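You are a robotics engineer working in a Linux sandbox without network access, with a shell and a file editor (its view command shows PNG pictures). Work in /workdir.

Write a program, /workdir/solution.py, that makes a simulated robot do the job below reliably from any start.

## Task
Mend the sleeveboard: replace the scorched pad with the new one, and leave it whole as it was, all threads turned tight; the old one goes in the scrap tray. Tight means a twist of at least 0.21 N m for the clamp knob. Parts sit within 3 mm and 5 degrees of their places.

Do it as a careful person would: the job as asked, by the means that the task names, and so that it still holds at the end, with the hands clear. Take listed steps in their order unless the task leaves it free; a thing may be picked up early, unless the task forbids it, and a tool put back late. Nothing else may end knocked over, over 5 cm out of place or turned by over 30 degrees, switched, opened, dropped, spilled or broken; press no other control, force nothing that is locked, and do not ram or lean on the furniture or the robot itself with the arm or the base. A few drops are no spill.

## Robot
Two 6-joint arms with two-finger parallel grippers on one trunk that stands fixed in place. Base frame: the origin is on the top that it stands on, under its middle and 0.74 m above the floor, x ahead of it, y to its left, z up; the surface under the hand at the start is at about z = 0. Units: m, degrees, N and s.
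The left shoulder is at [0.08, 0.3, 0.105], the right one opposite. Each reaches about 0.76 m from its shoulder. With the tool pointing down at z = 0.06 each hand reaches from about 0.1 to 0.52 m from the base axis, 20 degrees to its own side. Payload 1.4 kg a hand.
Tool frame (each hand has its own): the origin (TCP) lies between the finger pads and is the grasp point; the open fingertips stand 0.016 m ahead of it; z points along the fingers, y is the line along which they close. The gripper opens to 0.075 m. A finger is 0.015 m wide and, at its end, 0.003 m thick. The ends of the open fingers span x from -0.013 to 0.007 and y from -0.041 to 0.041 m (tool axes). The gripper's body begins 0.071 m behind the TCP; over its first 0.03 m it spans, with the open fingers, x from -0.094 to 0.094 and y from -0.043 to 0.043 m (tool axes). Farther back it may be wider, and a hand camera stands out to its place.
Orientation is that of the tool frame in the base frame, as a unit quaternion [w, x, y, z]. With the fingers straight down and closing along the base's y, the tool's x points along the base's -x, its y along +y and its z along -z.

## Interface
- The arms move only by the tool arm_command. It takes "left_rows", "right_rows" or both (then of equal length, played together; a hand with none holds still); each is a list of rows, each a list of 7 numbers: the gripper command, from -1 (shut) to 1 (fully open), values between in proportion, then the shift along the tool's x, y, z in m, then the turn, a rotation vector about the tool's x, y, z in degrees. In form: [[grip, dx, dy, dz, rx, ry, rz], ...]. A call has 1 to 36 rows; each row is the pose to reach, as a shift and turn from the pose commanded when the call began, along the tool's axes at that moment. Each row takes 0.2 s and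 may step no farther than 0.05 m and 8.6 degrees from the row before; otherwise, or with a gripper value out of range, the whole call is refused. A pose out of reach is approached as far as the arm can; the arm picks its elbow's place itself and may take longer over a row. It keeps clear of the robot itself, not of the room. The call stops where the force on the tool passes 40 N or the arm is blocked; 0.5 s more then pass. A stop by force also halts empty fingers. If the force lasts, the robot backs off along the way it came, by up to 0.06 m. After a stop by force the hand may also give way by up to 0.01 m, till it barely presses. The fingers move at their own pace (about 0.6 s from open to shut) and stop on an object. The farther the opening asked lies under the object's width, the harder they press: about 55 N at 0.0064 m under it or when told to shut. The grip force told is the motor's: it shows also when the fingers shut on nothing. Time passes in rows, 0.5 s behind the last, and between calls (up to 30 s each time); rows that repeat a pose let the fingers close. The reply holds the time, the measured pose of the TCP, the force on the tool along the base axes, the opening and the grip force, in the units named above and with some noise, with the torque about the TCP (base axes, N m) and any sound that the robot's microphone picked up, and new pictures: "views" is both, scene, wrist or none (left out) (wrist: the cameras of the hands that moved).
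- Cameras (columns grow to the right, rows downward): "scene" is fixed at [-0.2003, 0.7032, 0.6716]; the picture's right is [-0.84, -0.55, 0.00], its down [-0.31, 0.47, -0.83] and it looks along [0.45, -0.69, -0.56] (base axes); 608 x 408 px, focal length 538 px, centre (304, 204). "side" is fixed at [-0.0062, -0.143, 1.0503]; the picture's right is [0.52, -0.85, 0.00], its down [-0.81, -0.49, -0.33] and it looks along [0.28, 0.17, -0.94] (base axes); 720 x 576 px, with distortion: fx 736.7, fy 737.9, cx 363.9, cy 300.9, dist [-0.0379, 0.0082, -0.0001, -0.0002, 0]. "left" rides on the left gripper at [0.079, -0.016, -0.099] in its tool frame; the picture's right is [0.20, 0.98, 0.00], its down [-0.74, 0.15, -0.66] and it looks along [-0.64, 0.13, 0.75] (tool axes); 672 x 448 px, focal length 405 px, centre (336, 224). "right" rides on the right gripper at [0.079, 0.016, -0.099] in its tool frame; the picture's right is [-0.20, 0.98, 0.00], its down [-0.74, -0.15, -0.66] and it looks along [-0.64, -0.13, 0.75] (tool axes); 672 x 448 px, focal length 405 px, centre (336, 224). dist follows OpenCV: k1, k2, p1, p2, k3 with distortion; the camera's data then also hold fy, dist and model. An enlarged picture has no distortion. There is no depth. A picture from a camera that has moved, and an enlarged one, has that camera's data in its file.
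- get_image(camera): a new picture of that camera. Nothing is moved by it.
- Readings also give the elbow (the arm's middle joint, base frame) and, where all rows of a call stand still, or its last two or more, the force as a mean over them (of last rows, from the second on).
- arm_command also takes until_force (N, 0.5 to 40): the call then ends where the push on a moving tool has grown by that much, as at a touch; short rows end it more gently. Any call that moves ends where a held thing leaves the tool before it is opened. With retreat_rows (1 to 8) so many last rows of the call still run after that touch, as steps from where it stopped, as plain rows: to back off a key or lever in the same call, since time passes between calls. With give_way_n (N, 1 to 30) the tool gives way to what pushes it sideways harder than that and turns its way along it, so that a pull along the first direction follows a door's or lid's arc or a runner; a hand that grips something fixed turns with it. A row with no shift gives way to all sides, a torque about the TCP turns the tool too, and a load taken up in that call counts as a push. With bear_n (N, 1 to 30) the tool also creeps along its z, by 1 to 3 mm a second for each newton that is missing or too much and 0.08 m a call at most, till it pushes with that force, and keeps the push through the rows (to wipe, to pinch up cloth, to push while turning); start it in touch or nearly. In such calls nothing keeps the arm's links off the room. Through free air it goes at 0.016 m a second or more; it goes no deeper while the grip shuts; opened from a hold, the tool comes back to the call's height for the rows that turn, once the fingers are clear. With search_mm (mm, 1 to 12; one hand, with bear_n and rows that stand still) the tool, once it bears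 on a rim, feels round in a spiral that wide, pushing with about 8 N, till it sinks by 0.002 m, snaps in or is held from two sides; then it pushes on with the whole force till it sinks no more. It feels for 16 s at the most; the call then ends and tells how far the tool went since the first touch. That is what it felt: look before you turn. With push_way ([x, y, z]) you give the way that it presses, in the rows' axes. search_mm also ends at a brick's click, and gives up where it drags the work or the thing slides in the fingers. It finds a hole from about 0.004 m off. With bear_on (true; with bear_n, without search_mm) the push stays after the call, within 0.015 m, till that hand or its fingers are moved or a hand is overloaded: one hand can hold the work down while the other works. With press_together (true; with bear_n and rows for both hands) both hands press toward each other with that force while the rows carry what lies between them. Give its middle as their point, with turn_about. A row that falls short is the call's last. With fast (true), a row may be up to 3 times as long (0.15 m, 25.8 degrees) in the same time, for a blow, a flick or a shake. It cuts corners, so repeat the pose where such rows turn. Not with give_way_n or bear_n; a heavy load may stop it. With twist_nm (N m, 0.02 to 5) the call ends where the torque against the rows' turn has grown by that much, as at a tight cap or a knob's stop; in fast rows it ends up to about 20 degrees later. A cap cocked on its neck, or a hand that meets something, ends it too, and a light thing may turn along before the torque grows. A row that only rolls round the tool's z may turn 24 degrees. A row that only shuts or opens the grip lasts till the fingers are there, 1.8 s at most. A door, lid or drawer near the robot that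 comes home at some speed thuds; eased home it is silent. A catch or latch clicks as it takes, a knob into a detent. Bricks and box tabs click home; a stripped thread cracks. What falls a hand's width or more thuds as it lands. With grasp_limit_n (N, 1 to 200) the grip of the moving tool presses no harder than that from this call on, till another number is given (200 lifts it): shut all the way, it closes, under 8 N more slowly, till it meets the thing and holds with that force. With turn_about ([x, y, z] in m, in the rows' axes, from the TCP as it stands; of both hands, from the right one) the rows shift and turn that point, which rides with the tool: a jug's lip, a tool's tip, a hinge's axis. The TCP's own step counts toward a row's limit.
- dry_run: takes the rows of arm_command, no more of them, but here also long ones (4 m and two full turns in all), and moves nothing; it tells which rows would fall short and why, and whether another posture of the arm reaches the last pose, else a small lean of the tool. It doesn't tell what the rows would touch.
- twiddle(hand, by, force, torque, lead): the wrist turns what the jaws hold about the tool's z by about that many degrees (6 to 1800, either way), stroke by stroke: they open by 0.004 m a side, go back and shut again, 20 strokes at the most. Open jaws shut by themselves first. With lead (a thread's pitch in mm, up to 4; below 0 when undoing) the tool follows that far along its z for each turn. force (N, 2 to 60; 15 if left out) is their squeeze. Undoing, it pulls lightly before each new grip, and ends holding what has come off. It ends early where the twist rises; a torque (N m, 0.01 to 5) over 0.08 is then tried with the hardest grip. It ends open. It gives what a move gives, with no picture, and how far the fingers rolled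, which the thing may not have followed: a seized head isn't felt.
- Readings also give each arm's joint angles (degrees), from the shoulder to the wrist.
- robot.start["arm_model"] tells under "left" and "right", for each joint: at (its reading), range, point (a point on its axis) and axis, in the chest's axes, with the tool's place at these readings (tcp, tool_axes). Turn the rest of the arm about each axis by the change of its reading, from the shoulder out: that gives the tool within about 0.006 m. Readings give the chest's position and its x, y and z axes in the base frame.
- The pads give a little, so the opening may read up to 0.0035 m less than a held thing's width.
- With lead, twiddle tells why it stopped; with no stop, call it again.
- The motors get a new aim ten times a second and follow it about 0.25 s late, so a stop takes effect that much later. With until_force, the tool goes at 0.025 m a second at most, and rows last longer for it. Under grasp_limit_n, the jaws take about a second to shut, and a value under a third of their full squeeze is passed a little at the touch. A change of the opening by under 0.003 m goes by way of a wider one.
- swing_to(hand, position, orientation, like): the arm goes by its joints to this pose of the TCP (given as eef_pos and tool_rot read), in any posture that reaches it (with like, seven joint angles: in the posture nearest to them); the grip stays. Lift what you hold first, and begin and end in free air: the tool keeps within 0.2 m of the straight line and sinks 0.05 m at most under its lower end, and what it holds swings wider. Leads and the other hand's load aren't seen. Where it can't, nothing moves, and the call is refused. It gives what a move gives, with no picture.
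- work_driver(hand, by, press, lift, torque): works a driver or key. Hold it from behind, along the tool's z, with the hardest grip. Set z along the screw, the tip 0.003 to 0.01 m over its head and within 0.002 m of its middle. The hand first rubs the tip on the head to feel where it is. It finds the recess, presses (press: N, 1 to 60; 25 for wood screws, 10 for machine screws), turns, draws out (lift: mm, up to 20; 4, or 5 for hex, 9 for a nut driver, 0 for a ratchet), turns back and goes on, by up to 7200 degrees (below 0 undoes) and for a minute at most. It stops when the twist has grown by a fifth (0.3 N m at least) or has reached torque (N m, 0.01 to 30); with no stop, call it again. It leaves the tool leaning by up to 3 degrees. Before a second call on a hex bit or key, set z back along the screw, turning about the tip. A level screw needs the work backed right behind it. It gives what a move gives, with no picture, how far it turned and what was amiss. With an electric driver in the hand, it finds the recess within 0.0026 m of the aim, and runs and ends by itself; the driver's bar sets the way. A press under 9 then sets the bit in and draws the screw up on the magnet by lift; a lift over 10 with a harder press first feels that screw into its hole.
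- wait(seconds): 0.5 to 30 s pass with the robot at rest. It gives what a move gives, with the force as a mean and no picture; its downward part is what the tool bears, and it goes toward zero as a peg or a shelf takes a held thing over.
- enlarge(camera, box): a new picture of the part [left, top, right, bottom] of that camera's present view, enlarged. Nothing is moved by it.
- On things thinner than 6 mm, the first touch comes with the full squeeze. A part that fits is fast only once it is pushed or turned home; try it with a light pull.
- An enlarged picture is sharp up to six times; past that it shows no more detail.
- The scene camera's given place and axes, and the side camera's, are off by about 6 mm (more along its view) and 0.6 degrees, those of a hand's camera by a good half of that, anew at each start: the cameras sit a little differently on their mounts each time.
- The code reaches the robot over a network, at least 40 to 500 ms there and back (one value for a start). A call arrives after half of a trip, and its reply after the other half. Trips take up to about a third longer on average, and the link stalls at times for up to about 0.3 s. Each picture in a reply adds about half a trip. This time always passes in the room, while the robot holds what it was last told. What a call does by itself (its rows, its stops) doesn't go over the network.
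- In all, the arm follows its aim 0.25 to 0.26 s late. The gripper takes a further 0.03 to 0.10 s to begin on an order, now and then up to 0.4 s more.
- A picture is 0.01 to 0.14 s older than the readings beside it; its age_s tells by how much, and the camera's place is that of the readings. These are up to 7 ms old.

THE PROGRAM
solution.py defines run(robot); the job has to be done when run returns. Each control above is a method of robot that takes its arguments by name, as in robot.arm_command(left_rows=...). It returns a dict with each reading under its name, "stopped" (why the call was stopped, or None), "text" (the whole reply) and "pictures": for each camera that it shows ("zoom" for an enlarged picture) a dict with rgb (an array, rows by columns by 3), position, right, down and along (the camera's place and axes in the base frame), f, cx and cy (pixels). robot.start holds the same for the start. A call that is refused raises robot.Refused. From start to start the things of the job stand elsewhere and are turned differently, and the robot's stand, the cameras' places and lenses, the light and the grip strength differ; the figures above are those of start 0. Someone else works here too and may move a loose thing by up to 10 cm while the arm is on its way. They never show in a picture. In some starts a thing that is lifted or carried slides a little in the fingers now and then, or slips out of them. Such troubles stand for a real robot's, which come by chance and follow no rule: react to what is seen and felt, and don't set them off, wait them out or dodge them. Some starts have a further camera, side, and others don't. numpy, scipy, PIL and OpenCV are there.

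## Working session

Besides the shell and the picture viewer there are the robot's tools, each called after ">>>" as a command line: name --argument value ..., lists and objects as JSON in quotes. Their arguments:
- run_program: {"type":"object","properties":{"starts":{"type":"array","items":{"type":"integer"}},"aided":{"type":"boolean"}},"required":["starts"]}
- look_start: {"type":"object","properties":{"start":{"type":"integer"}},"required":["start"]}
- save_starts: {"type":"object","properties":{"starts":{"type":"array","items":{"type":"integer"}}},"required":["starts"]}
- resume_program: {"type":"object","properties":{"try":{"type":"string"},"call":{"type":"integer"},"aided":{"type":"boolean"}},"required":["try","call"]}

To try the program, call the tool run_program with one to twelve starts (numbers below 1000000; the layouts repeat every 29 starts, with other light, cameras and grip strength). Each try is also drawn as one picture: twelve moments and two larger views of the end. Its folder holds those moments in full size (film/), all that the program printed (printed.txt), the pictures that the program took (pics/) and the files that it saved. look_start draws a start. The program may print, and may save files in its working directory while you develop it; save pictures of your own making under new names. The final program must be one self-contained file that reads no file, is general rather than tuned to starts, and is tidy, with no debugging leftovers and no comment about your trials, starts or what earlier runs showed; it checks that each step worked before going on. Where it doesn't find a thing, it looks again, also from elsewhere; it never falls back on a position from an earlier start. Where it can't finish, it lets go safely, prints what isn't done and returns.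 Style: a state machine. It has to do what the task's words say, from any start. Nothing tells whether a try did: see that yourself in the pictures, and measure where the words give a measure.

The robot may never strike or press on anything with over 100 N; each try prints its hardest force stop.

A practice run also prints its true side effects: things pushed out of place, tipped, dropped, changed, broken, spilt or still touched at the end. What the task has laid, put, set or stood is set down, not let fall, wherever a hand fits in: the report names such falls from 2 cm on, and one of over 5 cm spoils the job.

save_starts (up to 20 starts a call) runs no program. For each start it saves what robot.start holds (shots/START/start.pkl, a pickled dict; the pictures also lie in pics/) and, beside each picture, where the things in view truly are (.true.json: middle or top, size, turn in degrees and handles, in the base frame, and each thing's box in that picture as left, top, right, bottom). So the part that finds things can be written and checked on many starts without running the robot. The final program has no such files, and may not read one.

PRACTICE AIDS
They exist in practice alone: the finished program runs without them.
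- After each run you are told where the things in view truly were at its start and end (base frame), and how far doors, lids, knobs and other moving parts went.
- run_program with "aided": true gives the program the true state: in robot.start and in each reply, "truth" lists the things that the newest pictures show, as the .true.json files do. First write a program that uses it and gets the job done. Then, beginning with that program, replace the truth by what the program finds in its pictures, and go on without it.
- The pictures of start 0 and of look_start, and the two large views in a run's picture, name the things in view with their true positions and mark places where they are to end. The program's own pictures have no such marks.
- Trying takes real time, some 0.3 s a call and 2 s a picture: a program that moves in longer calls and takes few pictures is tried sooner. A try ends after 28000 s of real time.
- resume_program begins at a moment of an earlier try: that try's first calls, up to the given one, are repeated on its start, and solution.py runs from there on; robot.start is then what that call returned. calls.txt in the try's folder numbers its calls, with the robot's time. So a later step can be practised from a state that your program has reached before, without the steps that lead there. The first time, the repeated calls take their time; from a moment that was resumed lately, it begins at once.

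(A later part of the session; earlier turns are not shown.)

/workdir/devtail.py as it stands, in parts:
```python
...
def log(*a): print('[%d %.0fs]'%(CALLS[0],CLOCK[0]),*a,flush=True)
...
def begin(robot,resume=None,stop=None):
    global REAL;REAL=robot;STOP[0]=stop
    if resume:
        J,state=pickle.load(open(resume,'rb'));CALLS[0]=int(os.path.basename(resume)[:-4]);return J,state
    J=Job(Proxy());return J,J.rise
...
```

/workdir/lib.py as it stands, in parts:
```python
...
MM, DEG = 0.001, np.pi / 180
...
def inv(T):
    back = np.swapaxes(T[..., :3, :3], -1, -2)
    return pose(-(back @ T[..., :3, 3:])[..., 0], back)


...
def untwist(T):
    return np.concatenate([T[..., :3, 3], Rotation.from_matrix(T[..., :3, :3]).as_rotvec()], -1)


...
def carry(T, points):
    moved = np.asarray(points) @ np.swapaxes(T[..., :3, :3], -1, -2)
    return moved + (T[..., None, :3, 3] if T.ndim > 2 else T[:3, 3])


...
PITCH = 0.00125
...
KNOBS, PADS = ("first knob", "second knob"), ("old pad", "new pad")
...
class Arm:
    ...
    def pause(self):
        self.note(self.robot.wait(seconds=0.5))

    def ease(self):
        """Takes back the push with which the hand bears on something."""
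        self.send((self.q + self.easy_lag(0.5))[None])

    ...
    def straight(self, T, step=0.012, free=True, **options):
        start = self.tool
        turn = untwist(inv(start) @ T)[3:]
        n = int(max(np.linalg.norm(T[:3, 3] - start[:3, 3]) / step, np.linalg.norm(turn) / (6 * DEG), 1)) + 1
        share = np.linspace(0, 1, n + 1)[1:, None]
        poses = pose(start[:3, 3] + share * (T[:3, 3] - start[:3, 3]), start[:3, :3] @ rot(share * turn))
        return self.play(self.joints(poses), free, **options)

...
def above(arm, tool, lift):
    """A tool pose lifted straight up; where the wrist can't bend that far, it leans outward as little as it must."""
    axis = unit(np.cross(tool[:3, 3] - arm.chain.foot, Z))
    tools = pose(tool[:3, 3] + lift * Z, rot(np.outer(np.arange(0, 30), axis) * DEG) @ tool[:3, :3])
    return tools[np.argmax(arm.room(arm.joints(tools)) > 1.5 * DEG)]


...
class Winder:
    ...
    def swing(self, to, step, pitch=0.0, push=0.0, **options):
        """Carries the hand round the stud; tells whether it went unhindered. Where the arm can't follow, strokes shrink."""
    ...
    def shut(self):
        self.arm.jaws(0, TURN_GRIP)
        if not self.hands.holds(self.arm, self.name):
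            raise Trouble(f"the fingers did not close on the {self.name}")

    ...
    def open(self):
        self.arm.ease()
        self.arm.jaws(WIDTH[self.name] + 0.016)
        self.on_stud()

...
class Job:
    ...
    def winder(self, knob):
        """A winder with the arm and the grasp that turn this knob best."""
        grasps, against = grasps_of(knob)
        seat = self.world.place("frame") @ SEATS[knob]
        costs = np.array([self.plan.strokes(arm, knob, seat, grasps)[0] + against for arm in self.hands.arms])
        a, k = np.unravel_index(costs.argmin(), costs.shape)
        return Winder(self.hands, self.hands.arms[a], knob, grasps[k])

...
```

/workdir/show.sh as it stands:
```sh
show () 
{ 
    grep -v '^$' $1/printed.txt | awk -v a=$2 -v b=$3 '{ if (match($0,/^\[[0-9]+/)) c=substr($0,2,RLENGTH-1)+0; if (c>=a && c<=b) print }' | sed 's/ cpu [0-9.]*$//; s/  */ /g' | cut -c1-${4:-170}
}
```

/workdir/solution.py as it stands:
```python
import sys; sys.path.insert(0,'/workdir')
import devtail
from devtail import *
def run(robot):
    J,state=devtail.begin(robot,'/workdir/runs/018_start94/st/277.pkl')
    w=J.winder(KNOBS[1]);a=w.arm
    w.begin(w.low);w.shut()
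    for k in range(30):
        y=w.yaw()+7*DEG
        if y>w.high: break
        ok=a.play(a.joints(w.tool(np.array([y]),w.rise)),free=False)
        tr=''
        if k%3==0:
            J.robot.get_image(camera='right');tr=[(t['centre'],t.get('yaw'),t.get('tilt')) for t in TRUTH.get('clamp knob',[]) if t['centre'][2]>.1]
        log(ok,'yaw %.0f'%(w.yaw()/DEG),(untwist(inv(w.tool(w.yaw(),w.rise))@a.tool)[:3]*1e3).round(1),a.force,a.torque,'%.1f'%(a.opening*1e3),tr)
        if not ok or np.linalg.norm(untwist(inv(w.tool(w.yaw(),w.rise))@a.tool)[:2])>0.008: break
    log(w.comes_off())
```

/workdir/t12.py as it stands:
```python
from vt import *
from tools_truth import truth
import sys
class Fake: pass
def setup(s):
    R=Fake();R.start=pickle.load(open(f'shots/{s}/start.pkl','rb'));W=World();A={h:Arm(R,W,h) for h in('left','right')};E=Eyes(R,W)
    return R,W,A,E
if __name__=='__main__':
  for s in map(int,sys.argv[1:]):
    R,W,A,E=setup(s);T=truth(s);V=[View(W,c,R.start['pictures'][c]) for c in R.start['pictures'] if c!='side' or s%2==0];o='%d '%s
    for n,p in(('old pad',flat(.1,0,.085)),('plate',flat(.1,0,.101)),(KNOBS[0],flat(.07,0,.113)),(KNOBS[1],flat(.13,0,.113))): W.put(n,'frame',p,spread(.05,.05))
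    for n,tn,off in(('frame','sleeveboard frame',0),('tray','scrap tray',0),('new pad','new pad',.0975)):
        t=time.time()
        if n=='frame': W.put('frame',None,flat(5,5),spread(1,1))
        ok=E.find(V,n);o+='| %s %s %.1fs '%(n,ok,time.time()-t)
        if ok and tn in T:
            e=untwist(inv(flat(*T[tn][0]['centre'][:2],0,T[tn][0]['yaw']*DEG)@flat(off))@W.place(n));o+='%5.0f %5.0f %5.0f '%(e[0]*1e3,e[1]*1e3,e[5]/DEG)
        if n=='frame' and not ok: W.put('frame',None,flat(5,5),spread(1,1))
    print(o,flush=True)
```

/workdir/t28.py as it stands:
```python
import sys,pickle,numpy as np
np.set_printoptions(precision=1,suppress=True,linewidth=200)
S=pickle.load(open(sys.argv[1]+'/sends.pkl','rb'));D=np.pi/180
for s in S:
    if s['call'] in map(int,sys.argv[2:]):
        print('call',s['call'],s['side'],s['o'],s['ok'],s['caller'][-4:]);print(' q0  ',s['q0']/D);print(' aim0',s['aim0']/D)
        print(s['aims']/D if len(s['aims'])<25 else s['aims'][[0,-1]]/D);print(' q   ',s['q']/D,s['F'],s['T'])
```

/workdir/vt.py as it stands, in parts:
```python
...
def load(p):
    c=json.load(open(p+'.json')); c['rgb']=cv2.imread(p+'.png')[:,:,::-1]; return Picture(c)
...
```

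```bash
cd /workdir && grep -h '!! None' runs/018_start104/printed.txt runs/018_start98/printed.txt | cut -c1-520 | head -5; . show.sh; show runs/018_start104 345 412 200 | grep -v jaws; python t28.py runs/018_start104 368 369 370 371
```

```text
[369 755s]    !! None ] | left joints allow a turn about the tool's z of: [0.0, 0.0] | chest position: [0.0001, 0.0001, 0.1049] | chest axes: [[1.0, 0.0, 0.0], [0.0, 1.0, 0.0], [0.0, 0.0, 1.0]]
[444 814s]    !! None ] | left joints allow a turn about the tool's z of: [30.0, -30.0] | chest position: [-0.0, -0.0001, 0.1049] | chest axes: [[1.0, 0.0, 0.0], [0.0, 1.0, 0.0], [0.0, 0.0, 1.0]]
[445 814s]    !! None ] | left joints allow a turn about the tool's z of: [10.0, -30.0] | chest position: [-0.0, -0.0001, 0.1049] | chest axes: [[1.0, 0.0, 0.0], [0.0, 1.0, 0.0], [0.0, 0.0, 1.0]]
[500 890s]    !! None  | left joints allow a turn about the tool's z of: [80.0, -10.0] | chest position: [-0.0, -0.0001, 0.1049] | chest axes: [[1.0, 0.0, 0.0], [0.0, 1.0, 0.0], [0.0, 0.0, 1.0]]
[563 994s]    !! None ] | left joints allow a turn about the tool's z of: [30.0, -30.0] | chest position: [-0.0, -0.0001, 0.1049] | chest axes: [[1.0, 0.0, 0.0], [0.0, 1.0, 0.0], [0.0, 0.0, 1.0]]
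[348 710s] track right old pad True 1.00/177 1.00/177 moved 0.4mm 0.2deg err -4.0 -5.1 0.0 yaw 0.3 tilt 0.0/0 0.5s
[348 710s] note_support old pad tray
[348 710s] STATE choose wall 1268
[348 710s] STATE fit_part ['new pad'] wall 1268
[348 710s] transfer new pad left x -32 lean 16 
[351 719s] travel right to [ 240. -426. 187.] off 1.8
[353 726s] travel left to [412. 298. 69.] off 0.9
[355 728s] track left new pad True 1.00/109 1.00/109 moved 2.1mm 0.3deg err -2.1 -4.7 -0.2 yaw -0.6 tilt 0.1/0 0.2s
[364 741s] lower left left -0.4 side [-0.4 -0.4] F [ 0.1 -1. 0.3]
[368 747s] track left new pad True 0.98/112 0.98/112 moved 0.2mm 0.3deg err -2.8 -5.4 0.2 yaw -0.3 tilt 1.1/1 0.2s
[369 755s] !! None ] | left joints allow a turn about the tool's z of: [0.0, 0.0] | chest position: [0.0001, 0.0001, 0.1049] | chest axes: [[1.0, 0.0, 0.0], [0.0, 1.0, 0.0], [0.0, 0.0, 1.0]]
Trouble: the left hand does not get to its place.
[372 768s] STATE recover wall 1315
[376 772s] STATE choose wall 1319
[376 772s] STATE fit_part ['new pad'] wall 1319
Trouble: the left hand does not get to its place.
[379 775s] STATE recover wall 1324
[383 779s] STATE choose wall 1327
[383 779s] STATE fit_part ['new pad'] wall 1327
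[388 787s] travel left to [136. 140. 68.] off 0.6
[390 788s] track left new pad True 0.96/112 0.97/112 moved 0.2mm 0.2deg err -4.1 -4.9 1.0 yaw 0.3 tilt 0.3/0 0.2s
[398 800s] lower left left 6.7 side [ 0.8 -0.4] F [1.5 0.6 9.1]
[403 805s] track left frame True 0.88/94 0.92/93 moved 1.6mm 0.4deg err -4.1 -4.1 0.1 yaw 0.2 tilt 0.2/0 0.5s
[403 805s] track left new pad True 1.00/107 1.00/107 moved 1.3mm 0.3deg err -4.5 -6.0 0.0 yaw -0.4 tilt 0.1/0 0.2s
[403 805s] note_support new pad None
[403 805s] transfer new pad right x -29 lean 4 
Trouble: the left hand does not get to its place.
[407 817s] STATE recover wall 1361
[411 821s] STATE choose wall 1363
[411 821s] STATE fit_part ['new pad'] wall 1363
[411 821s] transfer new pad right x -29 lean 4 
Trouble: the left hand does not get to its place.
call 369 left {} False ['go', 'g', 'travel', 'play']
 q0   [ -1.   21.6  92.5  70.7  74.5 -96.5]
 aim0 [ -1.1  20.4  91.6  71.1  74.6 -96.4]
[[  0.4  19.3  91.   69.8  74.1 -95.7]
 [ 27.1 -31.6  56.5  53.7  71.3 -77.3]]
 q    [ 18.4 -31.2  56.2  55.4  68.8 -78.2] [ 0.1 -0.5 -1.3] [0.  0.  0.1]
call 370 left {} True ['travel', 'reach', 'straight', 'play']
 q0   [ 18.4 -31.2  56.2  55.4  68.8 -78.2]
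 aim0 [ 18.4 -31.2  56.2  55.4  68.8 -78.2]
[[ 60.3 -31.9  57.2  57.6 109.8 -85. ]
 [ 84.2  -1.   74.5  78.8 104.1 -31.2]]
 q    [ 84.8  -0.5  71.6  79.6 106.7 -33. ] [-1.  -0.5  1.3] [ 0.  0. -0.]
call 371 left {} True ['travel', 'reach', 'straight', 'play']
 q0   [ 84.8  -0.5  71.6  79.6 106.7 -33. ]
 aim0 [ 84.2  -1.   74.5  78.8 104.1 -31.2]
[[ 83.5   0.   75.1  78.  101.9 -30.3]
 [ 83.    1.6  75.1  77.6 100.1 -30. ]
 [ 82.6   3.3  75.1  77.2  98.3 -29.7]
 [ 82.2   5.   74.   76.8  96.6 -29.4]
 [ 81.8   6.8  73.8  76.4  94.9 -29.2]
 [ 81.4   8.7  73.4  76.1  93.1 -28.9]
 [ 81.1  10.6  72.9  75.8  91.4 -28.7]
 [ 80.8  12.6  72.3  75.6  89.7 -28.5]
 [ 80.4  14.7  71.6  75.4  88.  -28.4]
 [ 80.1  16.9  70.7  75.3  86.3 -28.3]
 [ 79.8  19.2  69.7  75.3  84.6 -28.2]
 [ 79.5  21.5  68.5  75.3  82.9 -28.1]
 [ 79.3  24.   67.1  76.2  81.3 -28. ]
 [ 79.3  24.   67.1  76.2  81.3 -28. ]]
 q    [ 79.2  24.9  63.   78.   83.9 -29.7] [-2.2  6.7 -5.1] [-0. -0. -0.]
```

```bash
cd /workdir && grep -h -o '.\{0,200\}out of reach.\{0,260\}' runs/*/printed.txt | cut -c1-480 | sort | uniq | head -6; python t28.py runs/018_start98 396 397 444 445 500 | cut -c1-150 | head -70
```

```text
_wrist_torque: [0.1, -0.12, -0.06] | left_opening: 0.0311 | left_gripper_force: 26.6 | left_joint angles: [83.9, 43.7, 0.0, 38.7, 78.4, 102.8, 41.0] | left_elbow: [0.0823, 0.0985, 0.2954] | left hand out of reach, approached as far as the arm can: row 7 (row 7: the arm would meet the other arm;
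lib.Trouble: the second knob does not turn: out of reach
right hand out of reach, approached as far as the arm can: row 2 (row 2: joint 4 at its end (1 is at the shoulder); short by 0.006 m and 0.0 degrees)
call 396 left {} True ['slip_on', 'reach', 'straight', 'play']
 q0   [ 67.3  21.8  70.4  78.6  83.4 -28.2]
 aim0 [ 67.3  21.1  69.5  79.   83.9 -28.3]
[[ 66.7  23.6  67.5  80.2  84.1 -29.1]
 [ 66.2  25.1  65.5  81.5  84.4 -29.7]
 [ 65.7  26.6  63.3  82.8  84.7 -30.2]
 [ 65.2  28.2  61.   84.1  85.1 -30.7]
 [ 64.7  29.8  58.6  85.5  85.4 -31.2]
 [ 64.2  31.5  56.1  86.9  85.8 -31.7]
 [ 63.8  33.3  53.4  87.7  86.1 -32.2]
 [ 63.3  35.1  50.5  87.7  86.5 -32.6]
 [ 62.9  37.1  47.4  87.7  86.9 -33.1]
 [ 62.9  37.1  47.4  87.7  86.9 -33.1]]
 q    [ 62.9  37.   47.4  87.5  86.2 -32.9] [-3.3  5.1 -4.5] [-0.1 -0.   0. ]
call 397 left {} True ['slip_on', 'reach', 'straight', 'play']
 q0   [ 62.9  37.   47.4  87.5  86.2 -32.9]
 aim0 [ 62.9  37.1  47.4  87.7  86.9 -33.1]
[[ 62.9  37.1  47.8  87.7  86.9 -33. ]
 [ 62.9  36.1  48.   87.7  87.  -32.3]
 [ 63.7  36.   48.3  87.7  87.  -32.3]
 [ 63.7  36.   48.6  87.7  87.1 -32.2]
 [ 63.7  36.   48.6  87.7  87.1 -32.2]]
 q    [ 63.3  37.   47.7  87.6  86.3 -32.6] [ 2.9 -4.3  0.2] [-0.1 -0.  -0.1]
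call 444 left {} False ['go', 'g', 'travel', 'play']
 q0   [  -2.6    5.6  111.4   64.1   80.4 -105.6]
 aim0 [  -2.1    4.5  110.7   64.5   80.7 -105.1]
[[  -0.7    2.8  109.4   64.6   79.8 -103.5]
 [  37.6  -34.9   86.7   74.1   75.5  -52.1]]
 q    [ 14.7 -42.9  79.8  73.8  64.3 -73.9] [ 0.2 -0.1 -2.7] [-0.  -0.   0.1]
call 445 left {} False ['travel', 'reach', 'straight', 'play']
 q0   [ 14.7 -42.9  79.8  73.8  64.3 -73.9]
 aim0 [ 14.7 -42.9  79.8  73.8  64.3 -73.9]
[[ 43.5 -42.8  81.7  71.8  90.8 -62. ]
 [ 66.4  20.2  72.5  78.2  83.1 -28.7]]
 q    [ 12.7 -43.1  79.7  74.4  62.  -74.8] [-0.3  0.  -2. ] [-0.  0. -0.]
call 500 left {} False ['slip_on', 'reach', 'straight', 'play']
 q0   [ 68.   21.8  70.1  80.3  84.8 -28.3]
 aim0 [ 68.4  21.6  72.6  80.   83.3 -27.5]
[[ 67.   23.   70.3  80.9  84.2 -28.5]
 [ 66.4  24.6  68.2  82.1  84.5 -29.1]
 [ 65.9  26.2  65.9  83.4  84.8 -29.7]
 [ 65.4  27.9  63.5  84.8  85.2 -30.2]
 [ 64.9  29.6  61.   86.2  85.5 -30.7]
 [ 64.4  31.4  58.3  87.7  85.9 -31.2]
 [ 63.9  33.3  55.5  87.7  86.3 -31.7]
 [ 63.4  35.3  52.4  87.7  86.7 -32.2]
 [ 63.   37.5  49.   87.7  87.  -32.6]
 [ 63.   37.5  49.   87.7  87.  -32.6]]
 q    [ 64.2  30.7  57.8  87.2  86.7 -31.7] [-0.5  1.3 -1.3] [-0.1  0.1  0. ]
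```

```bash
cd /workdir && . show.sh; show runs/018_start98 350 402 170 | grep -v jaws; echo; show runs/018_start88 385 414 170 | grep -v jaws; cat t27.py | head -20; cat t13.py | head -40
```

```text
[360 679s] lower right left 3.3 side [-1.1 -0.7] F [2.7 0.3 5.1]
[365 684s] track right frame True 0.70/31 0.73/31 0.77/26 moved 3.7mm 0.6deg err -15.7 16.0 0.1 yaw 1.1 tilt 0.1/0 1.3s
[365 684s] track right old pad True 1.00/162 1.00/162 moved 3.2mm 0.1deg err -16.8 17.1 -0.0 yaw 0.5 tilt 0.0/0 0.4s
[365 684s] note_support old pad tray
[365 684s] STATE choose wall 1177
[365 684s] STATE fit_part ['new pad'] wall 1177
[365 684s] transfer new pad left x -46 lean 8 
[367 691s] travel right to [ 240. -426. 187.] off 3.8
[370 699s] travel left to [441. 281. 68.] off 0.6
[372 700s] track left new pad True 1.00/115 1.00/115 moved 1.1mm 0.3deg err -18.7 17.9 0.0 yaw 0.9 tilt 0.1/0 0.2s
[381 713s] lower left left -1.4 side [ 0.6 -0.1] F [-0.4 -0.8 1. ]
[387 722s] track left new pad True 0.99/116 0.99/116 moved 0.8mm 0.2deg err -18.8 17.5 0.7 yaw 0.9 tilt 1.0/1 0.3s
[391 737s] travel left to [193. -15. 154.] off 1.2
[393 738s] track left new pad True 0.44/111 0.98/113 moved 2.5mm 6.5deg err -15.2 15.1 1.7 yaw 1.0 tilt 6.5/6 0.2s
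[395 740s] track left frame True 0.88/45 0.89/47 moved 1.1mm 0.2deg err -15.2 16.1 0.0 yaw 1.1 tilt 0.2/0 0.3s
Trouble: the left hand does not get to its place.
[397 744s] STATE recover wall 1223
[402 750s] STATE choose wall 1228
[402 750s] STATE fit_part ['new pad'] wall 1228
Trouble: the hand cannot put the new pad down as it holds it.
[402 750s] STATE recover wall 1228

[386 792s] travel left to [ 158. -119. 154.] off 2.0
[388 794s] track left new pad True 0.98/122 0.98/122 moved 0.1mm 0.1deg err -8.8 -0.1 1.1 yaw -0.5 tilt 0.3/1 0.2s
[390 795s] track left frame True 0.86/48 0.85/51 moved 8.5mm 1.1deg err -7.5 6.1 -0.6 yaw -0.4 tilt 0.2/0 0.2s
[398 806s] track left new pad True 0.98/123 0.98/122 moved 0.1mm 0.1deg err -7.1 1.9 0.3 yaw -0.3 tilt 0.5/0 0.2s
[403 814s] lower left left 7.1 side [-1. 0.1] F [ 2. -4.9 3.4]
[407 821s] travel left to [ 158. -121. 154.] off 0.9
[409 822s] track left new pad True 0.30/119 0.98/117 moved 2.9mm 4.6deg err -8.1 1.3 0.7 yaw 0.0 tilt 4.6/5 0.2s
[411 824s] track left frame True 0.84/50 0.83/51 0.84/51 moved 5.2mm 0.7deg err -7.8 5.5 -0.7 yaw -0.4 tilt 0.2/0 2.0s
Trouble: the left hand does not get to its place.
[413 830s] STATE recover wall 1380
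import devtail
from devtail import *
np.set_printoptions(precision=2,suppress=True,linewidth=200)
J,st=pickle.load(open('runs/016_start8/st/394.pkl','rb'));W,P=J.world,J.plan;arm=J.hands.arms[0];name='new pad'
over=STUD_TOP-SEATS[name][2,3];tool=lambda x,y,z:W.place("frame")@flat(x,y,z)@SEATS[name]@inv(W.local(name))
tools=tool(0,np.linspace(-.06,.06,13),over+.016);angles=arm.joints(tools);cam='left camera'
focus=carry(W.place('frame'),FOCUS['frame']);seen=carry(inv(tools@W.local(cam)),focus[None])[:,0]
print(inv(W.local(name)));print(seen[:,2],(seen[:,:2]/seen[:,2:]).T,arm.room(angles)/DEG,P.clearance(arm,angles,P.heights(arm),P.carried(arm))*1e3,sep='\n')
names,shape=J.hands.eyes.group('frame');riding=[(fingers_shape(arm.opening),inv(W.local(cam)))];riding+=[(SHAPES[name],riding[0][1]@W.local(name))]
print([Edges(J.hands.eyes.lenses['left'],shape,inv(t@W.local(cam))@W.place('frame'),riding).n for t in tools])
dump_map(J,'x')
from t12 import *
for s in map(int,sys.argv[1:]):
    R,W,A,E=setup(s);T=truth(s);P=Planner(W,E);t0=time.time()
    g=lambda n:flat(*T[n][0]['centre'][:2],0,T[n][0]['yaw']*DEG)
    B=g('sleeveboard frame');W.put('frame',None,B,spread(1,1));W.put('new pad',None,g('new pad')@flat(.0975),spread(1,1))
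    tr=g('scrap tray') if 'scrap tray' in T else flat(.42,.05,0,-np.pi/2);W.put('tray',None,tr,spread(1,1))
    m=(GRID[...,0]<.53)&(GRID[...,0]>0)&~((GRID[...,1]<-.3)&(GRID[...,0]>.2));E.seen[:]=1;E.bare[:]=m
    W.put('old pad','frame',flat(.1,0,.085),spread(1,1));o='%2d'%s
    def d(a,G,sp): return ' %s x%4.0f lean%4.0f %s |'%(a.side[0],G[0,3]*1e3,np.degrees(np.arcsin(-G[2,0]))*-1,'RELAY' if sp is not None else '     ')
    try:
        o+=' old'+d(*P.transfer('old pad',P.onto('old pad',tr@flat(0,0,.004,np.array([0,np.pi]))@flat(.0975))))
        W.forget('old pad');goal=P.onto('new pad',(B@flat(.1,0,.085))[None])
        a,G,sp=P.transfer('new pad',goal);o+=' new'+d(a,G,sp)
        if sp is not None:
            W.put('new pad',None,sp,spread(1,1));o+=d(*P.transfer('new pad',goal))
        for x in STUDS:
            gr,ag=grasps_of(KNOBS[0]);c=[P.strokes(a,KNOBS[0],B@flat(x,0,.113),gr) for a in A.values()];tot=np.array([u[0]+ag for u in c]);i,k=np.unravel_index(tot.argmin(),tot.shape)
            o+=' knob %s lean %d sweep %.0f'%('lr'[i],4*k,(c[i][2,k]-c[i][1,k])/DEG)
    except Trouble as e: o+=str(e)
    print(o,'%.1fs'%(time.time()-t0),flush=True)
```

```bash
cd /workdir && . show.sh; show runs/018_start88 255 392 150 | grep -v jaws | grep -v 'STATE choose'
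```

```text
[258 577s] track right frame True 0.82/28 0.85/27 0.85/27 moved 0.8mm 0.1deg err -7.3 1.8 -0.4 yaw -0.0 tilt 0.2/0 0.9s
[258 577s] track right second knob True 0.89/56 0.88/57 moved 1.7mm 0.3deg err -8.2 1.1 -0.4 yaw 0.0 tilt 0.0/0 0.2s
[258 577s] note_support second knob None
[258 577s] STATE remove_part ['plate'] wall 1147
[258 577s] transfer plate right x 0 lean 0 
[260 587s] travel right to [ 210. -181. 153.] off 0.9
[262 588s] track right frame True 0.96/361 0.96/362 moved 0.5mm 0.1deg err -7.8 1.9 -0.2 yaw -0.1 tilt 0.2/0 0.8s
[262 588s] track right plate True 0.98/128 moved 0.1mm 0.2deg err -7.7 1.8 -0.3 yaw -0.1 tilt 0.4/0 0.1s
[268 598s] lower right left -0.2 side [0.2 0. ] F [-0.2 0.4 2.5]
[270 602s] !! stopped in row 9 (right hand): the held thing left the tool; the commanded pose is now the measured one ] | right joints allow a turn ab
Trouble: the right hand could not be lifted: stopped in row 9 (right hand): the held thing left the tool; the commanded pose is now the measured one.
[270 602s] STATE recover wall 1166
[276 609s] STATE search ['plate'] wall 1170
[278 609s] track scene plate True 0.74/92 0.76/92 moved 3.2mm 1.4deg err -8.1 1.0 -0.3 yaw 0.2 tilt 0.2/0 0.2s
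[278 609s] track side plate True 0.82/158 0.82/158 moved 1.1mm 0.6deg err -8.1 1.1 -0.3 yaw -0.3 tilt 0.2/0 0.2s
[278 609s] find plate True err -8.1 1.1 -0.3 yaw -0.3 tilt 0.2/0
[279 616s] travel right to [ 185. -184. 149.] off 1.8
[283 617s] track right plate True 0.74/148 0.75/148 moved 2.1mm 1.0deg err -10.5 2.1 0.0 yaw -1.2 tilt 0.2/0 0.3s
[283 617s] track scene plate True 0.65/103 0.65/102 moved 0.3mm 0.1deg err -10.3 2.1 0.0 yaw -1.1 tilt 0.2/0 0.1s
[283 617s] track side plate True 0.81/153 0.81/154 moved 2.0mm 0.4deg err -9.1 1.9 -0.9 yaw -0.8 tilt 0.1/0 0.2s
[283 617s] find plate True err -9.1 1.9 -0.9 yaw -0.8 tilt 0.1/0
[284 627s] travel right to [ 193. -170. 140.] off 1.0
[286 628s] track right plate True 0.81/145 0.81/145 moved 0.5mm 0.2deg err -9.1 1.8 -0.8 yaw -0.8 tilt 0.1/0 0.3s
[286 628s] note_support plate frame
[286 628s] STATE remove_part ['plate'] wall 1200
[286 628s] transfer plate right x 0 lean 0 
[289 634s] travel right to [ 210. -180. 153.] off 0.8
[291 635s] track right frame True 0.94/195 0.94/195 moved 1.4mm 0.2deg err -9.8 0.8 -0.5 yaw -0.0 tilt 0.2/0 0.7s
[291 635s] track right plate True 0.97/120 moved 1.4mm 0.2deg err -9.3 1.3 -0.7 yaw -0.8 tilt 0.2/0 0.1s
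[297 644s] lower right left -0.3 side [-1. 0.9] F [ 0.9 -0.2 1.3]
[302 651s] track right plate True 0.93/124 0.93/124 moved 0.2mm 0.5deg err -9.6 0.6 -1.1 yaw -0.8 tilt 0.6/0 0.3s
[302 651s] STATE put_aside ['plate'] wall 1220
[304 659s] travel right to [105. 90. 53.] off 1.8
[306 660s] track right plate True 0.77/124 0.77/125 moved 0.1mm 0.1deg err -9.0 2.4 2.3 yaw -0.7 tilt 0.6/0 0.2s
[313 670s] lower right left 8.8 side [0.1 0.6] F [0.7 4.4 3.2]
[320 678s] track right plate True 0.91/149 0.91/149 moved 3.2mm 0.5deg err -8.4 1.9 0.4 yaw -0.4 tilt 0.1/0 0.3s
[320 678s] note_support plate None
[320 678s] STATE scrap_part ['old pad'] wall 1245
[320 678s] transfer old pad right x -15 lean 0 
[328 691s] travel right to [ 211. -167. 152.] off 1.0
[330 692s] track right frame True 0.94/240 0.94/240 moved 0.7mm 0.1deg err -9.5 1.3 -0.6 yaw -0.0 tilt 0.1/0 0.7s
[330 692s] track right old pad True 0.96/148 moved 0.1mm 0.0deg err -8.7 0.9 -0.7 yaw 0.0 tilt 0.1/0 0.1s
[338 704s] lower right left 0.8 side [0.2 0.2] F [-0.5 1. 2.2]
[342 710s] track right old pad True 0.97/119 0.97/119 moved 0.7mm 0.5deg err -9.2 1.4 -1.1 yaw -0.0 tilt 1.0/0 0.3s
[343 716s] travel right to [ 391. -211. 73.] off 1.6
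[345 717s] track right old pad True 0.98/118 0.99/117 moved 0.1mm 0.3deg err -9.5 0.3 -0.0 yaw -0.2 tilt 0.1/0 0.3s
[347 718s] track right tray True 0.98/51 0.98/51 moved 2.3mm 0.5deg err -10.6 -0.2 0.8 yaw -0.0 tilt 0.2/0 0.2s
[349 718s] track scene tray True 0.99/113 0.99/113 moved 0.2mm 0.1deg err -10.6 -0.2 0.8 yaw -0.0 tilt 0.2/0 0.2s
[349 718s] track side tray True 0.98/149 0.97/146 moved 0.5mm 0.1deg err -10.7 -0.4 0.8 yaw -0.1 tilt 0.3/0 0.2s
[359 735s] lower right left 3.0 side [0.4 0.3] F [-1.2 -0.3 5.3]
[364 740s] track right frame True 0.82/23 0.83/23 0.97/17 moved 2.2mm 0.3deg err -9.5 1.2 -0.7 yaw -0.0 tilt 0.2/0 1.1s
[364 740s] track right old pad True 1.00/170 1.00/170 moved 1.8mm 0.3deg err -12.1 -0.1 0.0 yaw 0.2 tilt 0.0/0 0.4s
[364 740s] note_support old pad tray
[364 740s] STATE fit_part ['new pad'] wall 1301
[364 740s] transfer new pad left x -48 lean 20 
[367 751s] travel right to [ 240. -426. 187.] off 1.3
[369 759s] travel left to [415. 194. 69.] off 0.7
[371 760s] track left frame True 0.80/43 0.94/42 moved 8.2mm 0.6deg err -4.6 9.0 -0.6 yaw -0.4 tilt 0.2/0 0.4s
[371 760s] track left new pad True 1.00/115 1.00/115 moved 2.2mm 0.2deg err -8.7 0.9 -0.5 yaw -0.9 tilt 0.1/0 0.2s
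[380 773s] lower left left -0.2 side [ 0.3 -0.1] F [0.2 0.8 1.6]
[384 780s] track left new pad True 0.98/121 0.98/121 moved 0.7mm 0.5deg err -9.3 1.5 0.4 yaw -0.9 tilt 1.6/2 0.3s
[386 792s] travel left to [ 158. -119. 154.] off 2.0
[388 794s] track left new pad True 0.98/122 0.98/122 moved 0.1mm 0.1deg err -8.8 -0.1 1.1 yaw -0.5 tilt 0.3/1 0.2s
[390 795s] track left frame True 0.86/48 0.85/51 moved 8.5mm 1.1deg err -7.5 6.1 -0.6 yaw -0.4 tilt 0.2/0 0.2s
```

```bash
cd /workdir && . show.sh; show runs/018_start98 402 810 150 | grep -E 'Trouble|transfer|track left new pad|!!' | cut -c1-135 | head -60
```

```text
Trouble: the hand cannot put the new pad down as it holds it.
[411 764s] track left new pad True 0.99/113 0.99/113 moved 0.1mm 0.1deg err -19.3 17.6 0.3 yaw 0.2 tilt 0.4/0 0.3s
[424 781s] track left new pad True 1.00/117 1.00/117 moved 2.1mm 0.3deg err -20.0 18.7 -0.3 yaw 1.2 tilt 0.1/0 0.3s
[424 781s] transfer new pad left x -46 lean 8 
[429 787s] track left new pad True 1.00/115 1.00/115 moved 0.6mm 0.1deg err -19.7 18.6 -0.5 yaw 1.1 tilt 0.2/0 0.2s
[443 808s] track left new pad True 1.00/115 1.00/115 moved 1.1mm 0.3deg err -20.4 17.5 0.2 yaw 0.3 tilt 1.0/1 0.2s
[444 814s] !! None ] | left joints allow a turn about the tool's z of: [30.0, -30.0] | chest position: [-0.0, -0.0001, 0.1049] | chest 
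[445 814s] !! None ] | left joints allow a turn about the tool's z of: [10.0, -30.0] | chest position: [-0.0, -0.0001, 0.1049] | chest 
Trouble: the left hand does not get to its place.
[456 832s] track left new pad True 0.99/115 0.99/116 moved 0.0mm 0.0deg err -15.4 14.5 1.4 yaw 1.0 tilt 0.3/0 0.3s
[464 842s] track left new pad True 0.98/115 0.98/115 moved 0.1mm 0.0deg err -14.0 18.2 1.3 yaw 1.2 tilt 0.3/0 0.2s
[477 860s] track left new pad True 0.50/116 0.99/115 moved 1.7mm 2.8deg err -14.7 15.7 0.4 yaw 1.0 tilt 3.0/3 0.2s
[485 869s] track left new pad True 0.98/115 0.98/115 moved 0.0mm 0.0deg err -14.3 17.3 1.6 yaw 0.7 tilt 0.1/0 0.2s
[497 886s] track left new pad True 0.44/113 0.98/113 moved 4.0mm 6.8deg err -14.6 16.2 1.1 yaw 0.7 tilt 7.2/7 0.2s
[500 890s] !! None | left joints allow a turn about the tool's z of: [80.0, -10.0] | chest position: [-0.0, -0.0001, 0.1049] | chest ax
Trouble: the left hand does not get to its place.
Trouble: the left hand does not get to its place.
Trouble: the hand cannot put the new pad down as it holds it.
[526 938s] track left new pad True 0.53/113 0.96/114 moved 1.8mm 2.9deg err -20.8 15.5 1.0 yaw 0.8 tilt 2.8/3 0.2s
[542 959s] track left new pad True 1.00/119 1.00/119 moved 1.6mm 0.2deg err -21.2 15.6 0.2 yaw 0.5 tilt 0.0/0 0.3s
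[542 959s] transfer new pad left x -31 lean 8 
[548 965s] track left new pad True 1.00/108 1.00/108 moved 1.6mm 0.3deg err -21.1 15.9 0.2 yaw 0.6 tilt 0.0/0 0.2s
[562 986s] track left new pad True 0.98/107 0.98/107 moved 0.3mm 0.2deg err -21.1 15.2 0.5 yaw 0.6 tilt 0.7/1 0.3s
[563 994s] !! None ] | left joints allow a turn about the tool's z of: [30.0, -30.0] | chest position: [-0.0, -0.0001, 0.1049] | chest 
Trouble: the left hand does not get to its place.
Trouble: the left hand does not get to its place.
Trouble: the left hand does not get to its place.
Trouble: the left hand does not get to its place.
[600 1050s] track left new pad True 0.47/108 0.99/106 moved 2.0mm 4.9deg err -18.2 15.8 -0.6 yaw 0.8 tilt 5.2/6 0.2s
[615 1071s] track left new pad True 1.00/111 1.00/111 moved 4.0mm 0.4deg err -16.6 13.4 0.1 yaw 0.7 tilt 0.1/0 0.2s
[615 1071s] transfer new pad left x -46 lean 8 
[624 1081s] track left new pad True 1.00/113 1.00/113 moved 1.3mm 0.1deg err -17.2 13.6 0.1 yaw 0.7 tilt 0.2/0 0.2s
[635 1100s] !! stopped in row 14 (left hand): the held thing left the tool; the commanded pose is now the measured one ] | left joints 
Trouble: the left hand could not be lifted: stopped in row 14 (left hand): the held thing left the tool; the commanded pose is now the 
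Trouble: the left hand does not get to its place.
[660 1133s] track left new pad True 1.00/110 1.00/110 moved 15.1mm 5.1deg err -16.6 14.8 -0.2 yaw 0.9 tilt 0.0/0 0.2s
[663 1140s] track left new pad True 1.00/119 1.00/119 moved 0.5mm 0.1deg err -16.6 15.0 0.1 yaw 0.8 tilt 0.1/0 0.2s
[663 1140s] transfer new pad left x -46 lean 8 
[673 1152s] track left new pad True 1.00/115 1.00/116 moved 0.8mm 0.2deg err -16.8 14.6 0.3 yaw 0.8 tilt 0.0/0 0.2s
[691 1178s] track left new pad True 1.00/115 1.00/115 moved 1.1mm 1.4deg err -18.0 15.8 -0.5 yaw 1.0 tilt 0.1/0 0.3s
[697 1195s] track left new pad True 0.53/112 0.99/113 moved 1.0mm 4.4deg err -15.1 15.8 0.8 yaw 1.0 tilt 4.3/4 0.2s
Trouble: the left hand does not get to its place.
Trouble: the hand cannot put the new pad down as it holds it.
[714 1219s] track left new pad True 0.49/110 0.98/112 moved 2.7mm 4.4deg err -18.6 19.0 0.4 yaw 0.2 tilt 4.3/4 0.2s
[731 1242s] track left new pad True 1.00/117 1.00/117 moved 4.8mm 0.5deg err -18.2 14.9 0.1 yaw 0.2 tilt 0.0/0 0.3s
[731 1242s] transfer new pad left x -46 lean 8 
[740 1253s] track left new pad True 1.00/115 1.00/115 moved 3.6mm 0.3deg err -17.6 14.4 -0.4 yaw 0.0 tilt 0.0/0 0.4s
[746 1260s] track left new pad True 0.99/115 0.99/115 moved 0.6mm 0.1deg err -17.4 14.1 -0.8 yaw -0.0 tilt 0.1/0 0.2s
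[761 1283s] track left new pad True 0.99/116 0.99/115 moved 2.0mm 0.9deg err -19.6 17.2 0.6 yaw 1.0 tilt 1.0/1 0.3s
[765 1294s] track left new pad True 0.51/115 0.98/115 moved 1.8mm 3.1deg err -15.1 16.3 1.4 yaw 0.3 tilt 3.2/3 0.2s
[774 1305s] track left new pad True 0.47/114 0.99/112 moved 2.9mm 4.9deg err -13.6 17.7 1.6 yaw 0.6 tilt 4.9/5 0.2s
Trouble: the left hand does not get to its place.
Trouble: the hand cannot put the new pad down as it holds it.
[790 1330s] track left new pad True 0.48/112 0.99/111 moved 2.6mm 4.4deg err -21.3 19.0 1.2 yaw 0.7 tilt 4.4/5 0.2s
[806 1351s] track left new pad True 1.00/117 1.00/117 moved 0.7mm 0.3deg err -21.2 19.2 0.1 yaw 0.5 tilt 0.1/0 0.2s
```

```bash
cd /workdir && cat > t30.py <<'E'
import sys,glob
from devtail import *
np.set_printoptions(precision=1,suppress=True,linewidth=200)
for r in sorted(glob.glob('runs/%s_*'%sys.argv[1])):
    O,_=pickle.load(open(r+'/obs.pkl','rb'));last=None
    for o in O:
        if o['held']!=o['name']: continue
        T=o['mount']@o['T']
        if last is not None and last[0]==o['name'] and o['call']-last[1]<16:
            d=untwist(inv(inv(last[2]))@inv(T)) # tool motion relative to the thing
            G=inv(last[2]);dd=untwist(inv(last[2])@T)
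            p=carry(inv(T),(0,0,.009))-carry(G,(0,0,.009))
            if np.linalg.norm(p)>.001 or (np.abs(dd[3:5]).max()>1.8*DEG): print(r[9:],o['call'],o['name'],'grasp x %.0f'%(G[0,3]*1e3),'pad point moved in thing',p*1e3,'thing turned',dd[3:]/DEG,'z now %.1f'%(carry(inv(T),(0,0,.009))[2]*1e3))
        last=(o['name'],o['call'],T)
E
python t30.py 018
```

```text
start102 176 first knob grasp x -3 pad point moved in thing [-1.  -0.1  0.4] thing turned [0.  0.2 0.1] z now 9.9
start102 305 second knob grasp x -2 pad point moved in thing [-0.7  0.1  1.4] thing turned [-0.1 -2.4 -0. ] z now 11.6
start102 430 new pad grasp x -15 pad point moved in thing [ 7.  -0.1  1.2] thing turned [-0.4 -3.5 -0.2] z now 11.2
start102 615 second knob grasp x -3 pad point moved in thing [-1.  -0.1  0.9] thing turned [-0.2  0.5 -0.1] z now 11.2
start102 642 second knob grasp x -3 pad point moved in thing [-1.1 -0.1  1.1] thing turned [-0.2  0.1 -0.2] z now 11.2
start104 576 first knob grasp x -4 pad point moved in thing [ 0.7  0.  -1.4] thing turned [0.  2.3 0. ] z now 9.1
start104 585 first knob grasp x -4 pad point moved in thing [-1.8  0.1  1.4] thing turned [-0.2  1.3 -0.1] z now 10.5
start104 631 second knob grasp x -1 pad point moved in thing [-1.4  0.1  0.4] thing turned [-0.1  4.9 -0.2] z now 12.4
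start105 258 second knob grasp x -2 pad point moved in thing [-0.3 -0.   1.8] thing turned [ 0.2 -8.  -0. ] z now 11.6
start105 291 plate grasp x 0 pad point moved in thing [-0.8 -0.1  3.8] thing turned [0.1 1.5 0.1] z now 14.5
start105 375 new pad grasp x -15 pad point moved in thing [ 7.3 -0.   2.5] thing turned [-0.1 -7.3 -0.1] z now 12.3
start105 527 first knob grasp x -4 pad point moved in thing [ 0.6  0.  -0.3] thing turned [ 0.3 -3.5 -0. ] z now 9.6
start105 534 first knob grasp x -2 pad point moved in thing [-0.4 -0.1  0.1] thing turned [-0.2  2.4 -0. ] z now 9.7
start105 576 second knob grasp x -3 pad point moved in thing [ 0.3 -0.  -0.8] thing turned [-0.2  2.6  0. ] z now 9.5
start88 409 new pad grasp x -48 pad point moved in thing [0.2 0.1 0.8] thing turned [-0.3 -4.6 -0.3] z now 11.1
start88 499 new pad grasp x -48 pad point moved in thing [0.2 0.1 0.6] thing turned [-0.3 -3.8 -0.3] z now 12.6
start88 646 new pad grasp x -48 pad point moved in thing [0.4 0.1 0.5] thing turned [-0.3 -3.6 -0. ] z now 11.6
start88 1002 second knob grasp x -2 pad point moved in thing [ 0.2 -0.1  0.8] thing turned [ 0.3 -5.3 -0. ] z now 11.7
start88 1008 second knob grasp x -1 pad point moved in thing [-1.  -0.   0.6] thing turned [-0.3  2.9  0. ] z now 12.3
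start91 487 first knob grasp x -2 pad point moved in thing [-0.3 -0.1  1.2] thing turned [ 0.2 -4.6  0. ] z now 11.8
start93 267 second knob grasp x -2 pad point moved in thing [-1.9  0.4  0.9] thing turned [-0.5  7.   0.1] z now 12.6
start93 478 first knob grasp x -3 pad point moved in thing [0.1 0.  0.5] thing turned [ 0.3 -3.2 -0. ] z now 9.9
start93 517 second knob grasp x -6 pad point moved in thing [ 2.6 -0.5 -1. ] thing turned [ 0.6 -9.5  0.2] z now 11.9
start93 527 second knob grasp x -1 pad point moved in thing [-0.9 -0.   0.2] thing turned [-0.2  5.4 -0.1] z now 12.1
start94 165 first knob grasp x -3 pad point moved in thing [-1.2  0.1  1.6] thing turned [-0.1 -0.2 -0. ] z now 11.5
start95 160 first knob grasp x -3 pad point moved in thing [ 0.5  0.3 -0.2] thing turned [ 0.2 -1.9  0.1] z now 9.4
start95 255 second knob grasp x -3 pad point moved in thing [ 1.   0.3 -0.4] thing turned [ 0.1 -3.8 -0.1] z now 9.6
start95 294 plate grasp x 0 pad point moved in thing [ 0.8 -0.1  5.4] thing turned [ 0. -3. -0.] z now 15.4
start95 474 first knob grasp x -3 pad point moved in thing [-0.1 -0.2  0.5] thing turned [ 0.1 -2.   0. ] z now 10.7
start95 526 second knob grasp x -1 pad point moved in thing [ 0.1  0.  -0.4] thing turned [ 0.4  3.7 -0. ] z now 10.4
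start97 169 first knob grasp x -3 pad point moved in thing [-0.3  0.   0.8] thing turned [-0.  -1.8 -0. ] z now 11.2
start97 485 first knob grasp x -3 pad point moved in thing [-0.9 -0.1  0.7] thing turned [-0.1  1.  -0.1] z now 9.5
start98 309 plate grasp x 0 pad point moved in thing [-0.8 -0.2  5.5] thing turned [-0.1  3.3  0.2] z now 16.0
start98 393 new pad grasp x -46 pad point moved in thing [ 0.8 -0.   2.6] thing turned [ 0.1 -6.5  0. ] z now 11.4
start98 477 new pad grasp x -48 pad point moved in thing [-0.2 -0.1  0.8] thing turned [ 0.  -2.8 -0.1] z now 10.9
start98 497 new pad grasp x -48 pad point moved in thing [-0.1 -0.1  1.9] thing turned [ 0.1 -6.9 -0.1] z now 12.7
start98 697 new pad grasp x -44 pad point moved in thing [ 0.3 -0.1  2.9] thing turned [-0.  -4.3 -1.1] z now 15.0
start98 765 new pad grasp x -45 pad point moved in thing [ 0.  -0.1  0.6] thing turned [ 0.1 -3.  -0.3] z now 12.1
start98 774 new pad grasp x -44 pad point moved in thing [-0.  -0.   1.1] thing turned [-0.  -4.9 -0.3] z now 13.1
start99 178 first knob grasp x -2 pad point moved in thing [-0.2  0.1  0.7] thing turned [ 0.2 -2.4  0. ] z now 10.9
start99 562 first knob grasp x -3 pad point moved in thing [ 0.2  0.  -0.6] thing turned [-0.   1.8  0. ] z now 9.7
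start99 572 first knob grasp x -3 pad point moved in thing [ 0.6 -0.   0.1] thing turned [-0.1 -4.1 -0. ] z now 9.7
start99 614 second knob grasp x -1 pad point moved in thing [-0.7  0.   0.8] thing turned [ 0.  -0.2 -0. ] z now 11.8
start99 624 second knob grasp x -2 pad point moved in thing [-1.3 -0.   0.6] thing turned [-0.3  3.6 -0.1] z now 12.4
```

```bash
cd /workdir
cat > x_free.py <<'E'
import sys; sys.path.insert(0,'/workdir')
import devtail
from devtail import *
PULL=0.0
def run(robot):
    J,state=devtail.begin(robot,'/workdir/runs/018_start94/st/277.pkl')
    w=J.winder(KNOBS[1]);a=w.arm
    w.begin(w.low);w.shut()
    def tr():
        J.robot.get_image(camera='right');return [(t['centre'],t.get('yaw'),t.get('tilt')) for t in TRUTH.get('clamp knob',[]) if t['centre'][2]>.1]
    w.swing(w.high,7*DEG,PITCH,-PULL,twist_nm=0.25);log(tr())
    a.ease();a.pause();log(a.force,a.torque)
    start=a.tool
    for lift in (.002,.004,.006,.009):
        a.straight(above(a,start,lift),.003,free=False);log(lift,'%.1f'%((a.tool-start)[2,3]*1e3),a.force,a.torque,tr())
E
cp x_free.py solution.py
```

```text
(no output)
```

>>> resume_program --try "018_start94" --call 277 --aided true

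```text
start 94: the program ran to its end; ended at 756 s after 30 calls; force stops 0; side effects: sleeve knob1 is still touched; picture: runs/020_start94/film.png
truly, at the start (base frame, m): sleeveboard frame middle [0.21, -0.039, 0.06], turned -63.0 degrees; new pad middle [0.42, 0.182, 0.008], turned -108.0 degrees; clamp plate middle [0.256, -0.128, 0.107], turned -63.0 degrees; clamp knob middle [0.242, -0.102, 0.122], turned -63.0 degrees; clamp knob middle [0.27, -0.155, 0.122], turned -63.0 degrees; scorched pad middle [0.211, -0.042, 0.093], turned -63.0 degrees; scrap tray top [0.402, -0.266, 0.004], turned -92.0 degrees; scrap tray middle [0.402, -0.266, 0.013], turned -92.0 degrees; sleeveboard leaflet middle [0.624, -0.111, 0.133], turned -86.0 degrees; insulating board middle [0.414, -0.584, 0.014], turned -90.0 degrees; mica sheet middle [0.336, -0.593, 0.014], turned -90.0 degrees; plate rest middle [0.373, -0.611, 0.006], turned -90.0 degrees; heating element middle [0.492, -0.593, 0.045], turned -90.0 degrees; pressure plate middle [0.258, -0.584, 0.021], turned -90.0 degrees
truly, at the end (base frame, m): sleeveboard frame middle [0.21, -0.039, 0.06], turned -63.0 degrees; new pad middle [0.42, 0.182, 0.008], turned -108.0 degrees; clamp plate middle [0.256, -0.129, 0.107], turned -63.0 degrees; clamp knob middle [0.332, -0.027, 0.009], turned 40.0 degrees; clamp knob middle [0.272, -0.152, 0.133], turned 61.0 degrees; scorched pad middle [0.211, -0.042, 0.093], turned -63.0 degrees; scrap tray top [0.402, -0.266, 0.004], turned -92.0 degrees; scrap tray middle [0.402, -0.266, 0.013], turned -92.0 degrees; sleeveboard leaflet middle [0.624, -0.111, 0.133], turned -86.0 degrees
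[278 702s]   jaws right 47.2 cpu 0.0
[284 716s]   travel right to [ 258. -156.  165.] off 0.5 cpu 0.1
[286 718s]   track right frame True 0.80/109 0.81/109 0.80/110 moved 1.2mm 0.2deg err -11.9 -3.1 0.5 yaw 0.4 tilt 0.1/0 2.9s
[286 718s]   track right second knob True 0.86/57 moved 0.6mm 0.1deg err -11.9 -2.5 0.8 yaw 0.0 tilt 0.1/0 0.0s
[292 732s]   lower right left 0.4 side [0. 0.] F [ 0.9 -1.2  0.4] cpu 0.0
[294 733s]   track right frame True 0.78/183 0.78/183 0.78/183 moved 2.2mm 0.3deg err -11.9 -3.1 0.5 yaw 0.4 tilt 0.1/0 3.8s
[294 733s]   track right second knob True 0.81/58 moved 0.4mm 0.0deg err -11.8 -2.4 0.9 yaw 0.0 tilt 0.1/0 0.1s
[294 733s]   measure rise 6.49 true [0.009, 0.128] cpu 4.0
[295 740s]   jaws right 30.8 cpu 0.0
[296 742s]    !! stopped in row 5 (right hand): the torque grew by the amount asked; the commanded pose is now the measured one  | right joints allow a turn about the tool's z of: [30.0, -220.0] | chest position: [0.0, 0.0, 0.1048] | chest axes: [[1.0, 0.0, 0.0], [0.0, 1.0, 0.0], [0.0, 0.0, 1.0]] | stopped in row 5 (right hand): the torque grew by the amount asked; the commanded pose is now the measured one
[296 742s]   swing False yaw 369 (345..585) rise 6.57 off [ 4.   0.5 -0.1] F [2.4 1.3 1.4] T [ 0.17 -0.34 -0.06] cpu 0.0
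[297 742s] [([0.27, -0.155, 0.128], 60.0, 0)]
[299 746s] [ 0.1 -1.6  0.7] [ 0.05  0.06 -0.05]
[301 748s] 0.002 0.1 [ 0.2 -1.8 -0.6] [0.08 0.09 0.03] [([0.27, -0.155, 0.128], 60.0, 0)]
[303 750s] 0.004 -0.1 [-2.1 -1.2 -1.6] [ 0.03 -0.01 -0.05] [([0.27, -0.155, 0.128], 61.0, 0)]
[305 753s] 0.006 3.5 [ 0.  -1.5 -2.7] [-0.01 -0.04  0.07] [([0.272, -0.152, 0.131], 61.0, 1)]
[307 755s] 0.009 5.2 [ 0.2 -0.3 -2.5] [-0.04 -0.03 -0.04] [([0.272, -0.152, 0.133], 61.0, 1)]
```

```bash
cd /workdir && cat > solution.py <<'E'
import sys; sys.path.insert(0,'/workdir')
import devtail
from devtail import *
def run(robot):
    J,state=devtail.begin(robot,'/workdir/runs/018_start94/st/277.pkl')
    w=J.winder(KNOBS[1]);a=w.arm
    w.begin(w.low+60*DEG);w.shut()
    def tr():
        J.robot.get_image(camera='right');return [(t['centre'],t.get('yaw'),t.get('tilt')) for t in TRUTH.get('clamp knob',[]) if t['centre'][2]>.1]
    w.swing(w.low,7*DEG,PITCH,0,twist_nm=0.25);log(tr())
    start=a.tool
    for lift in (.004,.007,.010,.013):
        a.straight(above(a,start,lift),.003,free=False);log(lift,'%.1f'%((a.tool-start)[2,3]*1e3),a.force,a.torque,tr())
        if (a.tool-start)[2,3]>.003: break
    a.straight(start,.003,free=False)
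    w.swing(w.high,7*DEG,PITCH,-0.003,twist_nm=0.25);log(tr())
    start=a.tool
    for lift in (.004,.007):
        a.straight(above(a,start,lift),.003,free=False);log(lift,'%.1f'%((a.tool-start)[2,3]*1e3),a.force,a.torque,tr())
E
```

```text
(no output)
```

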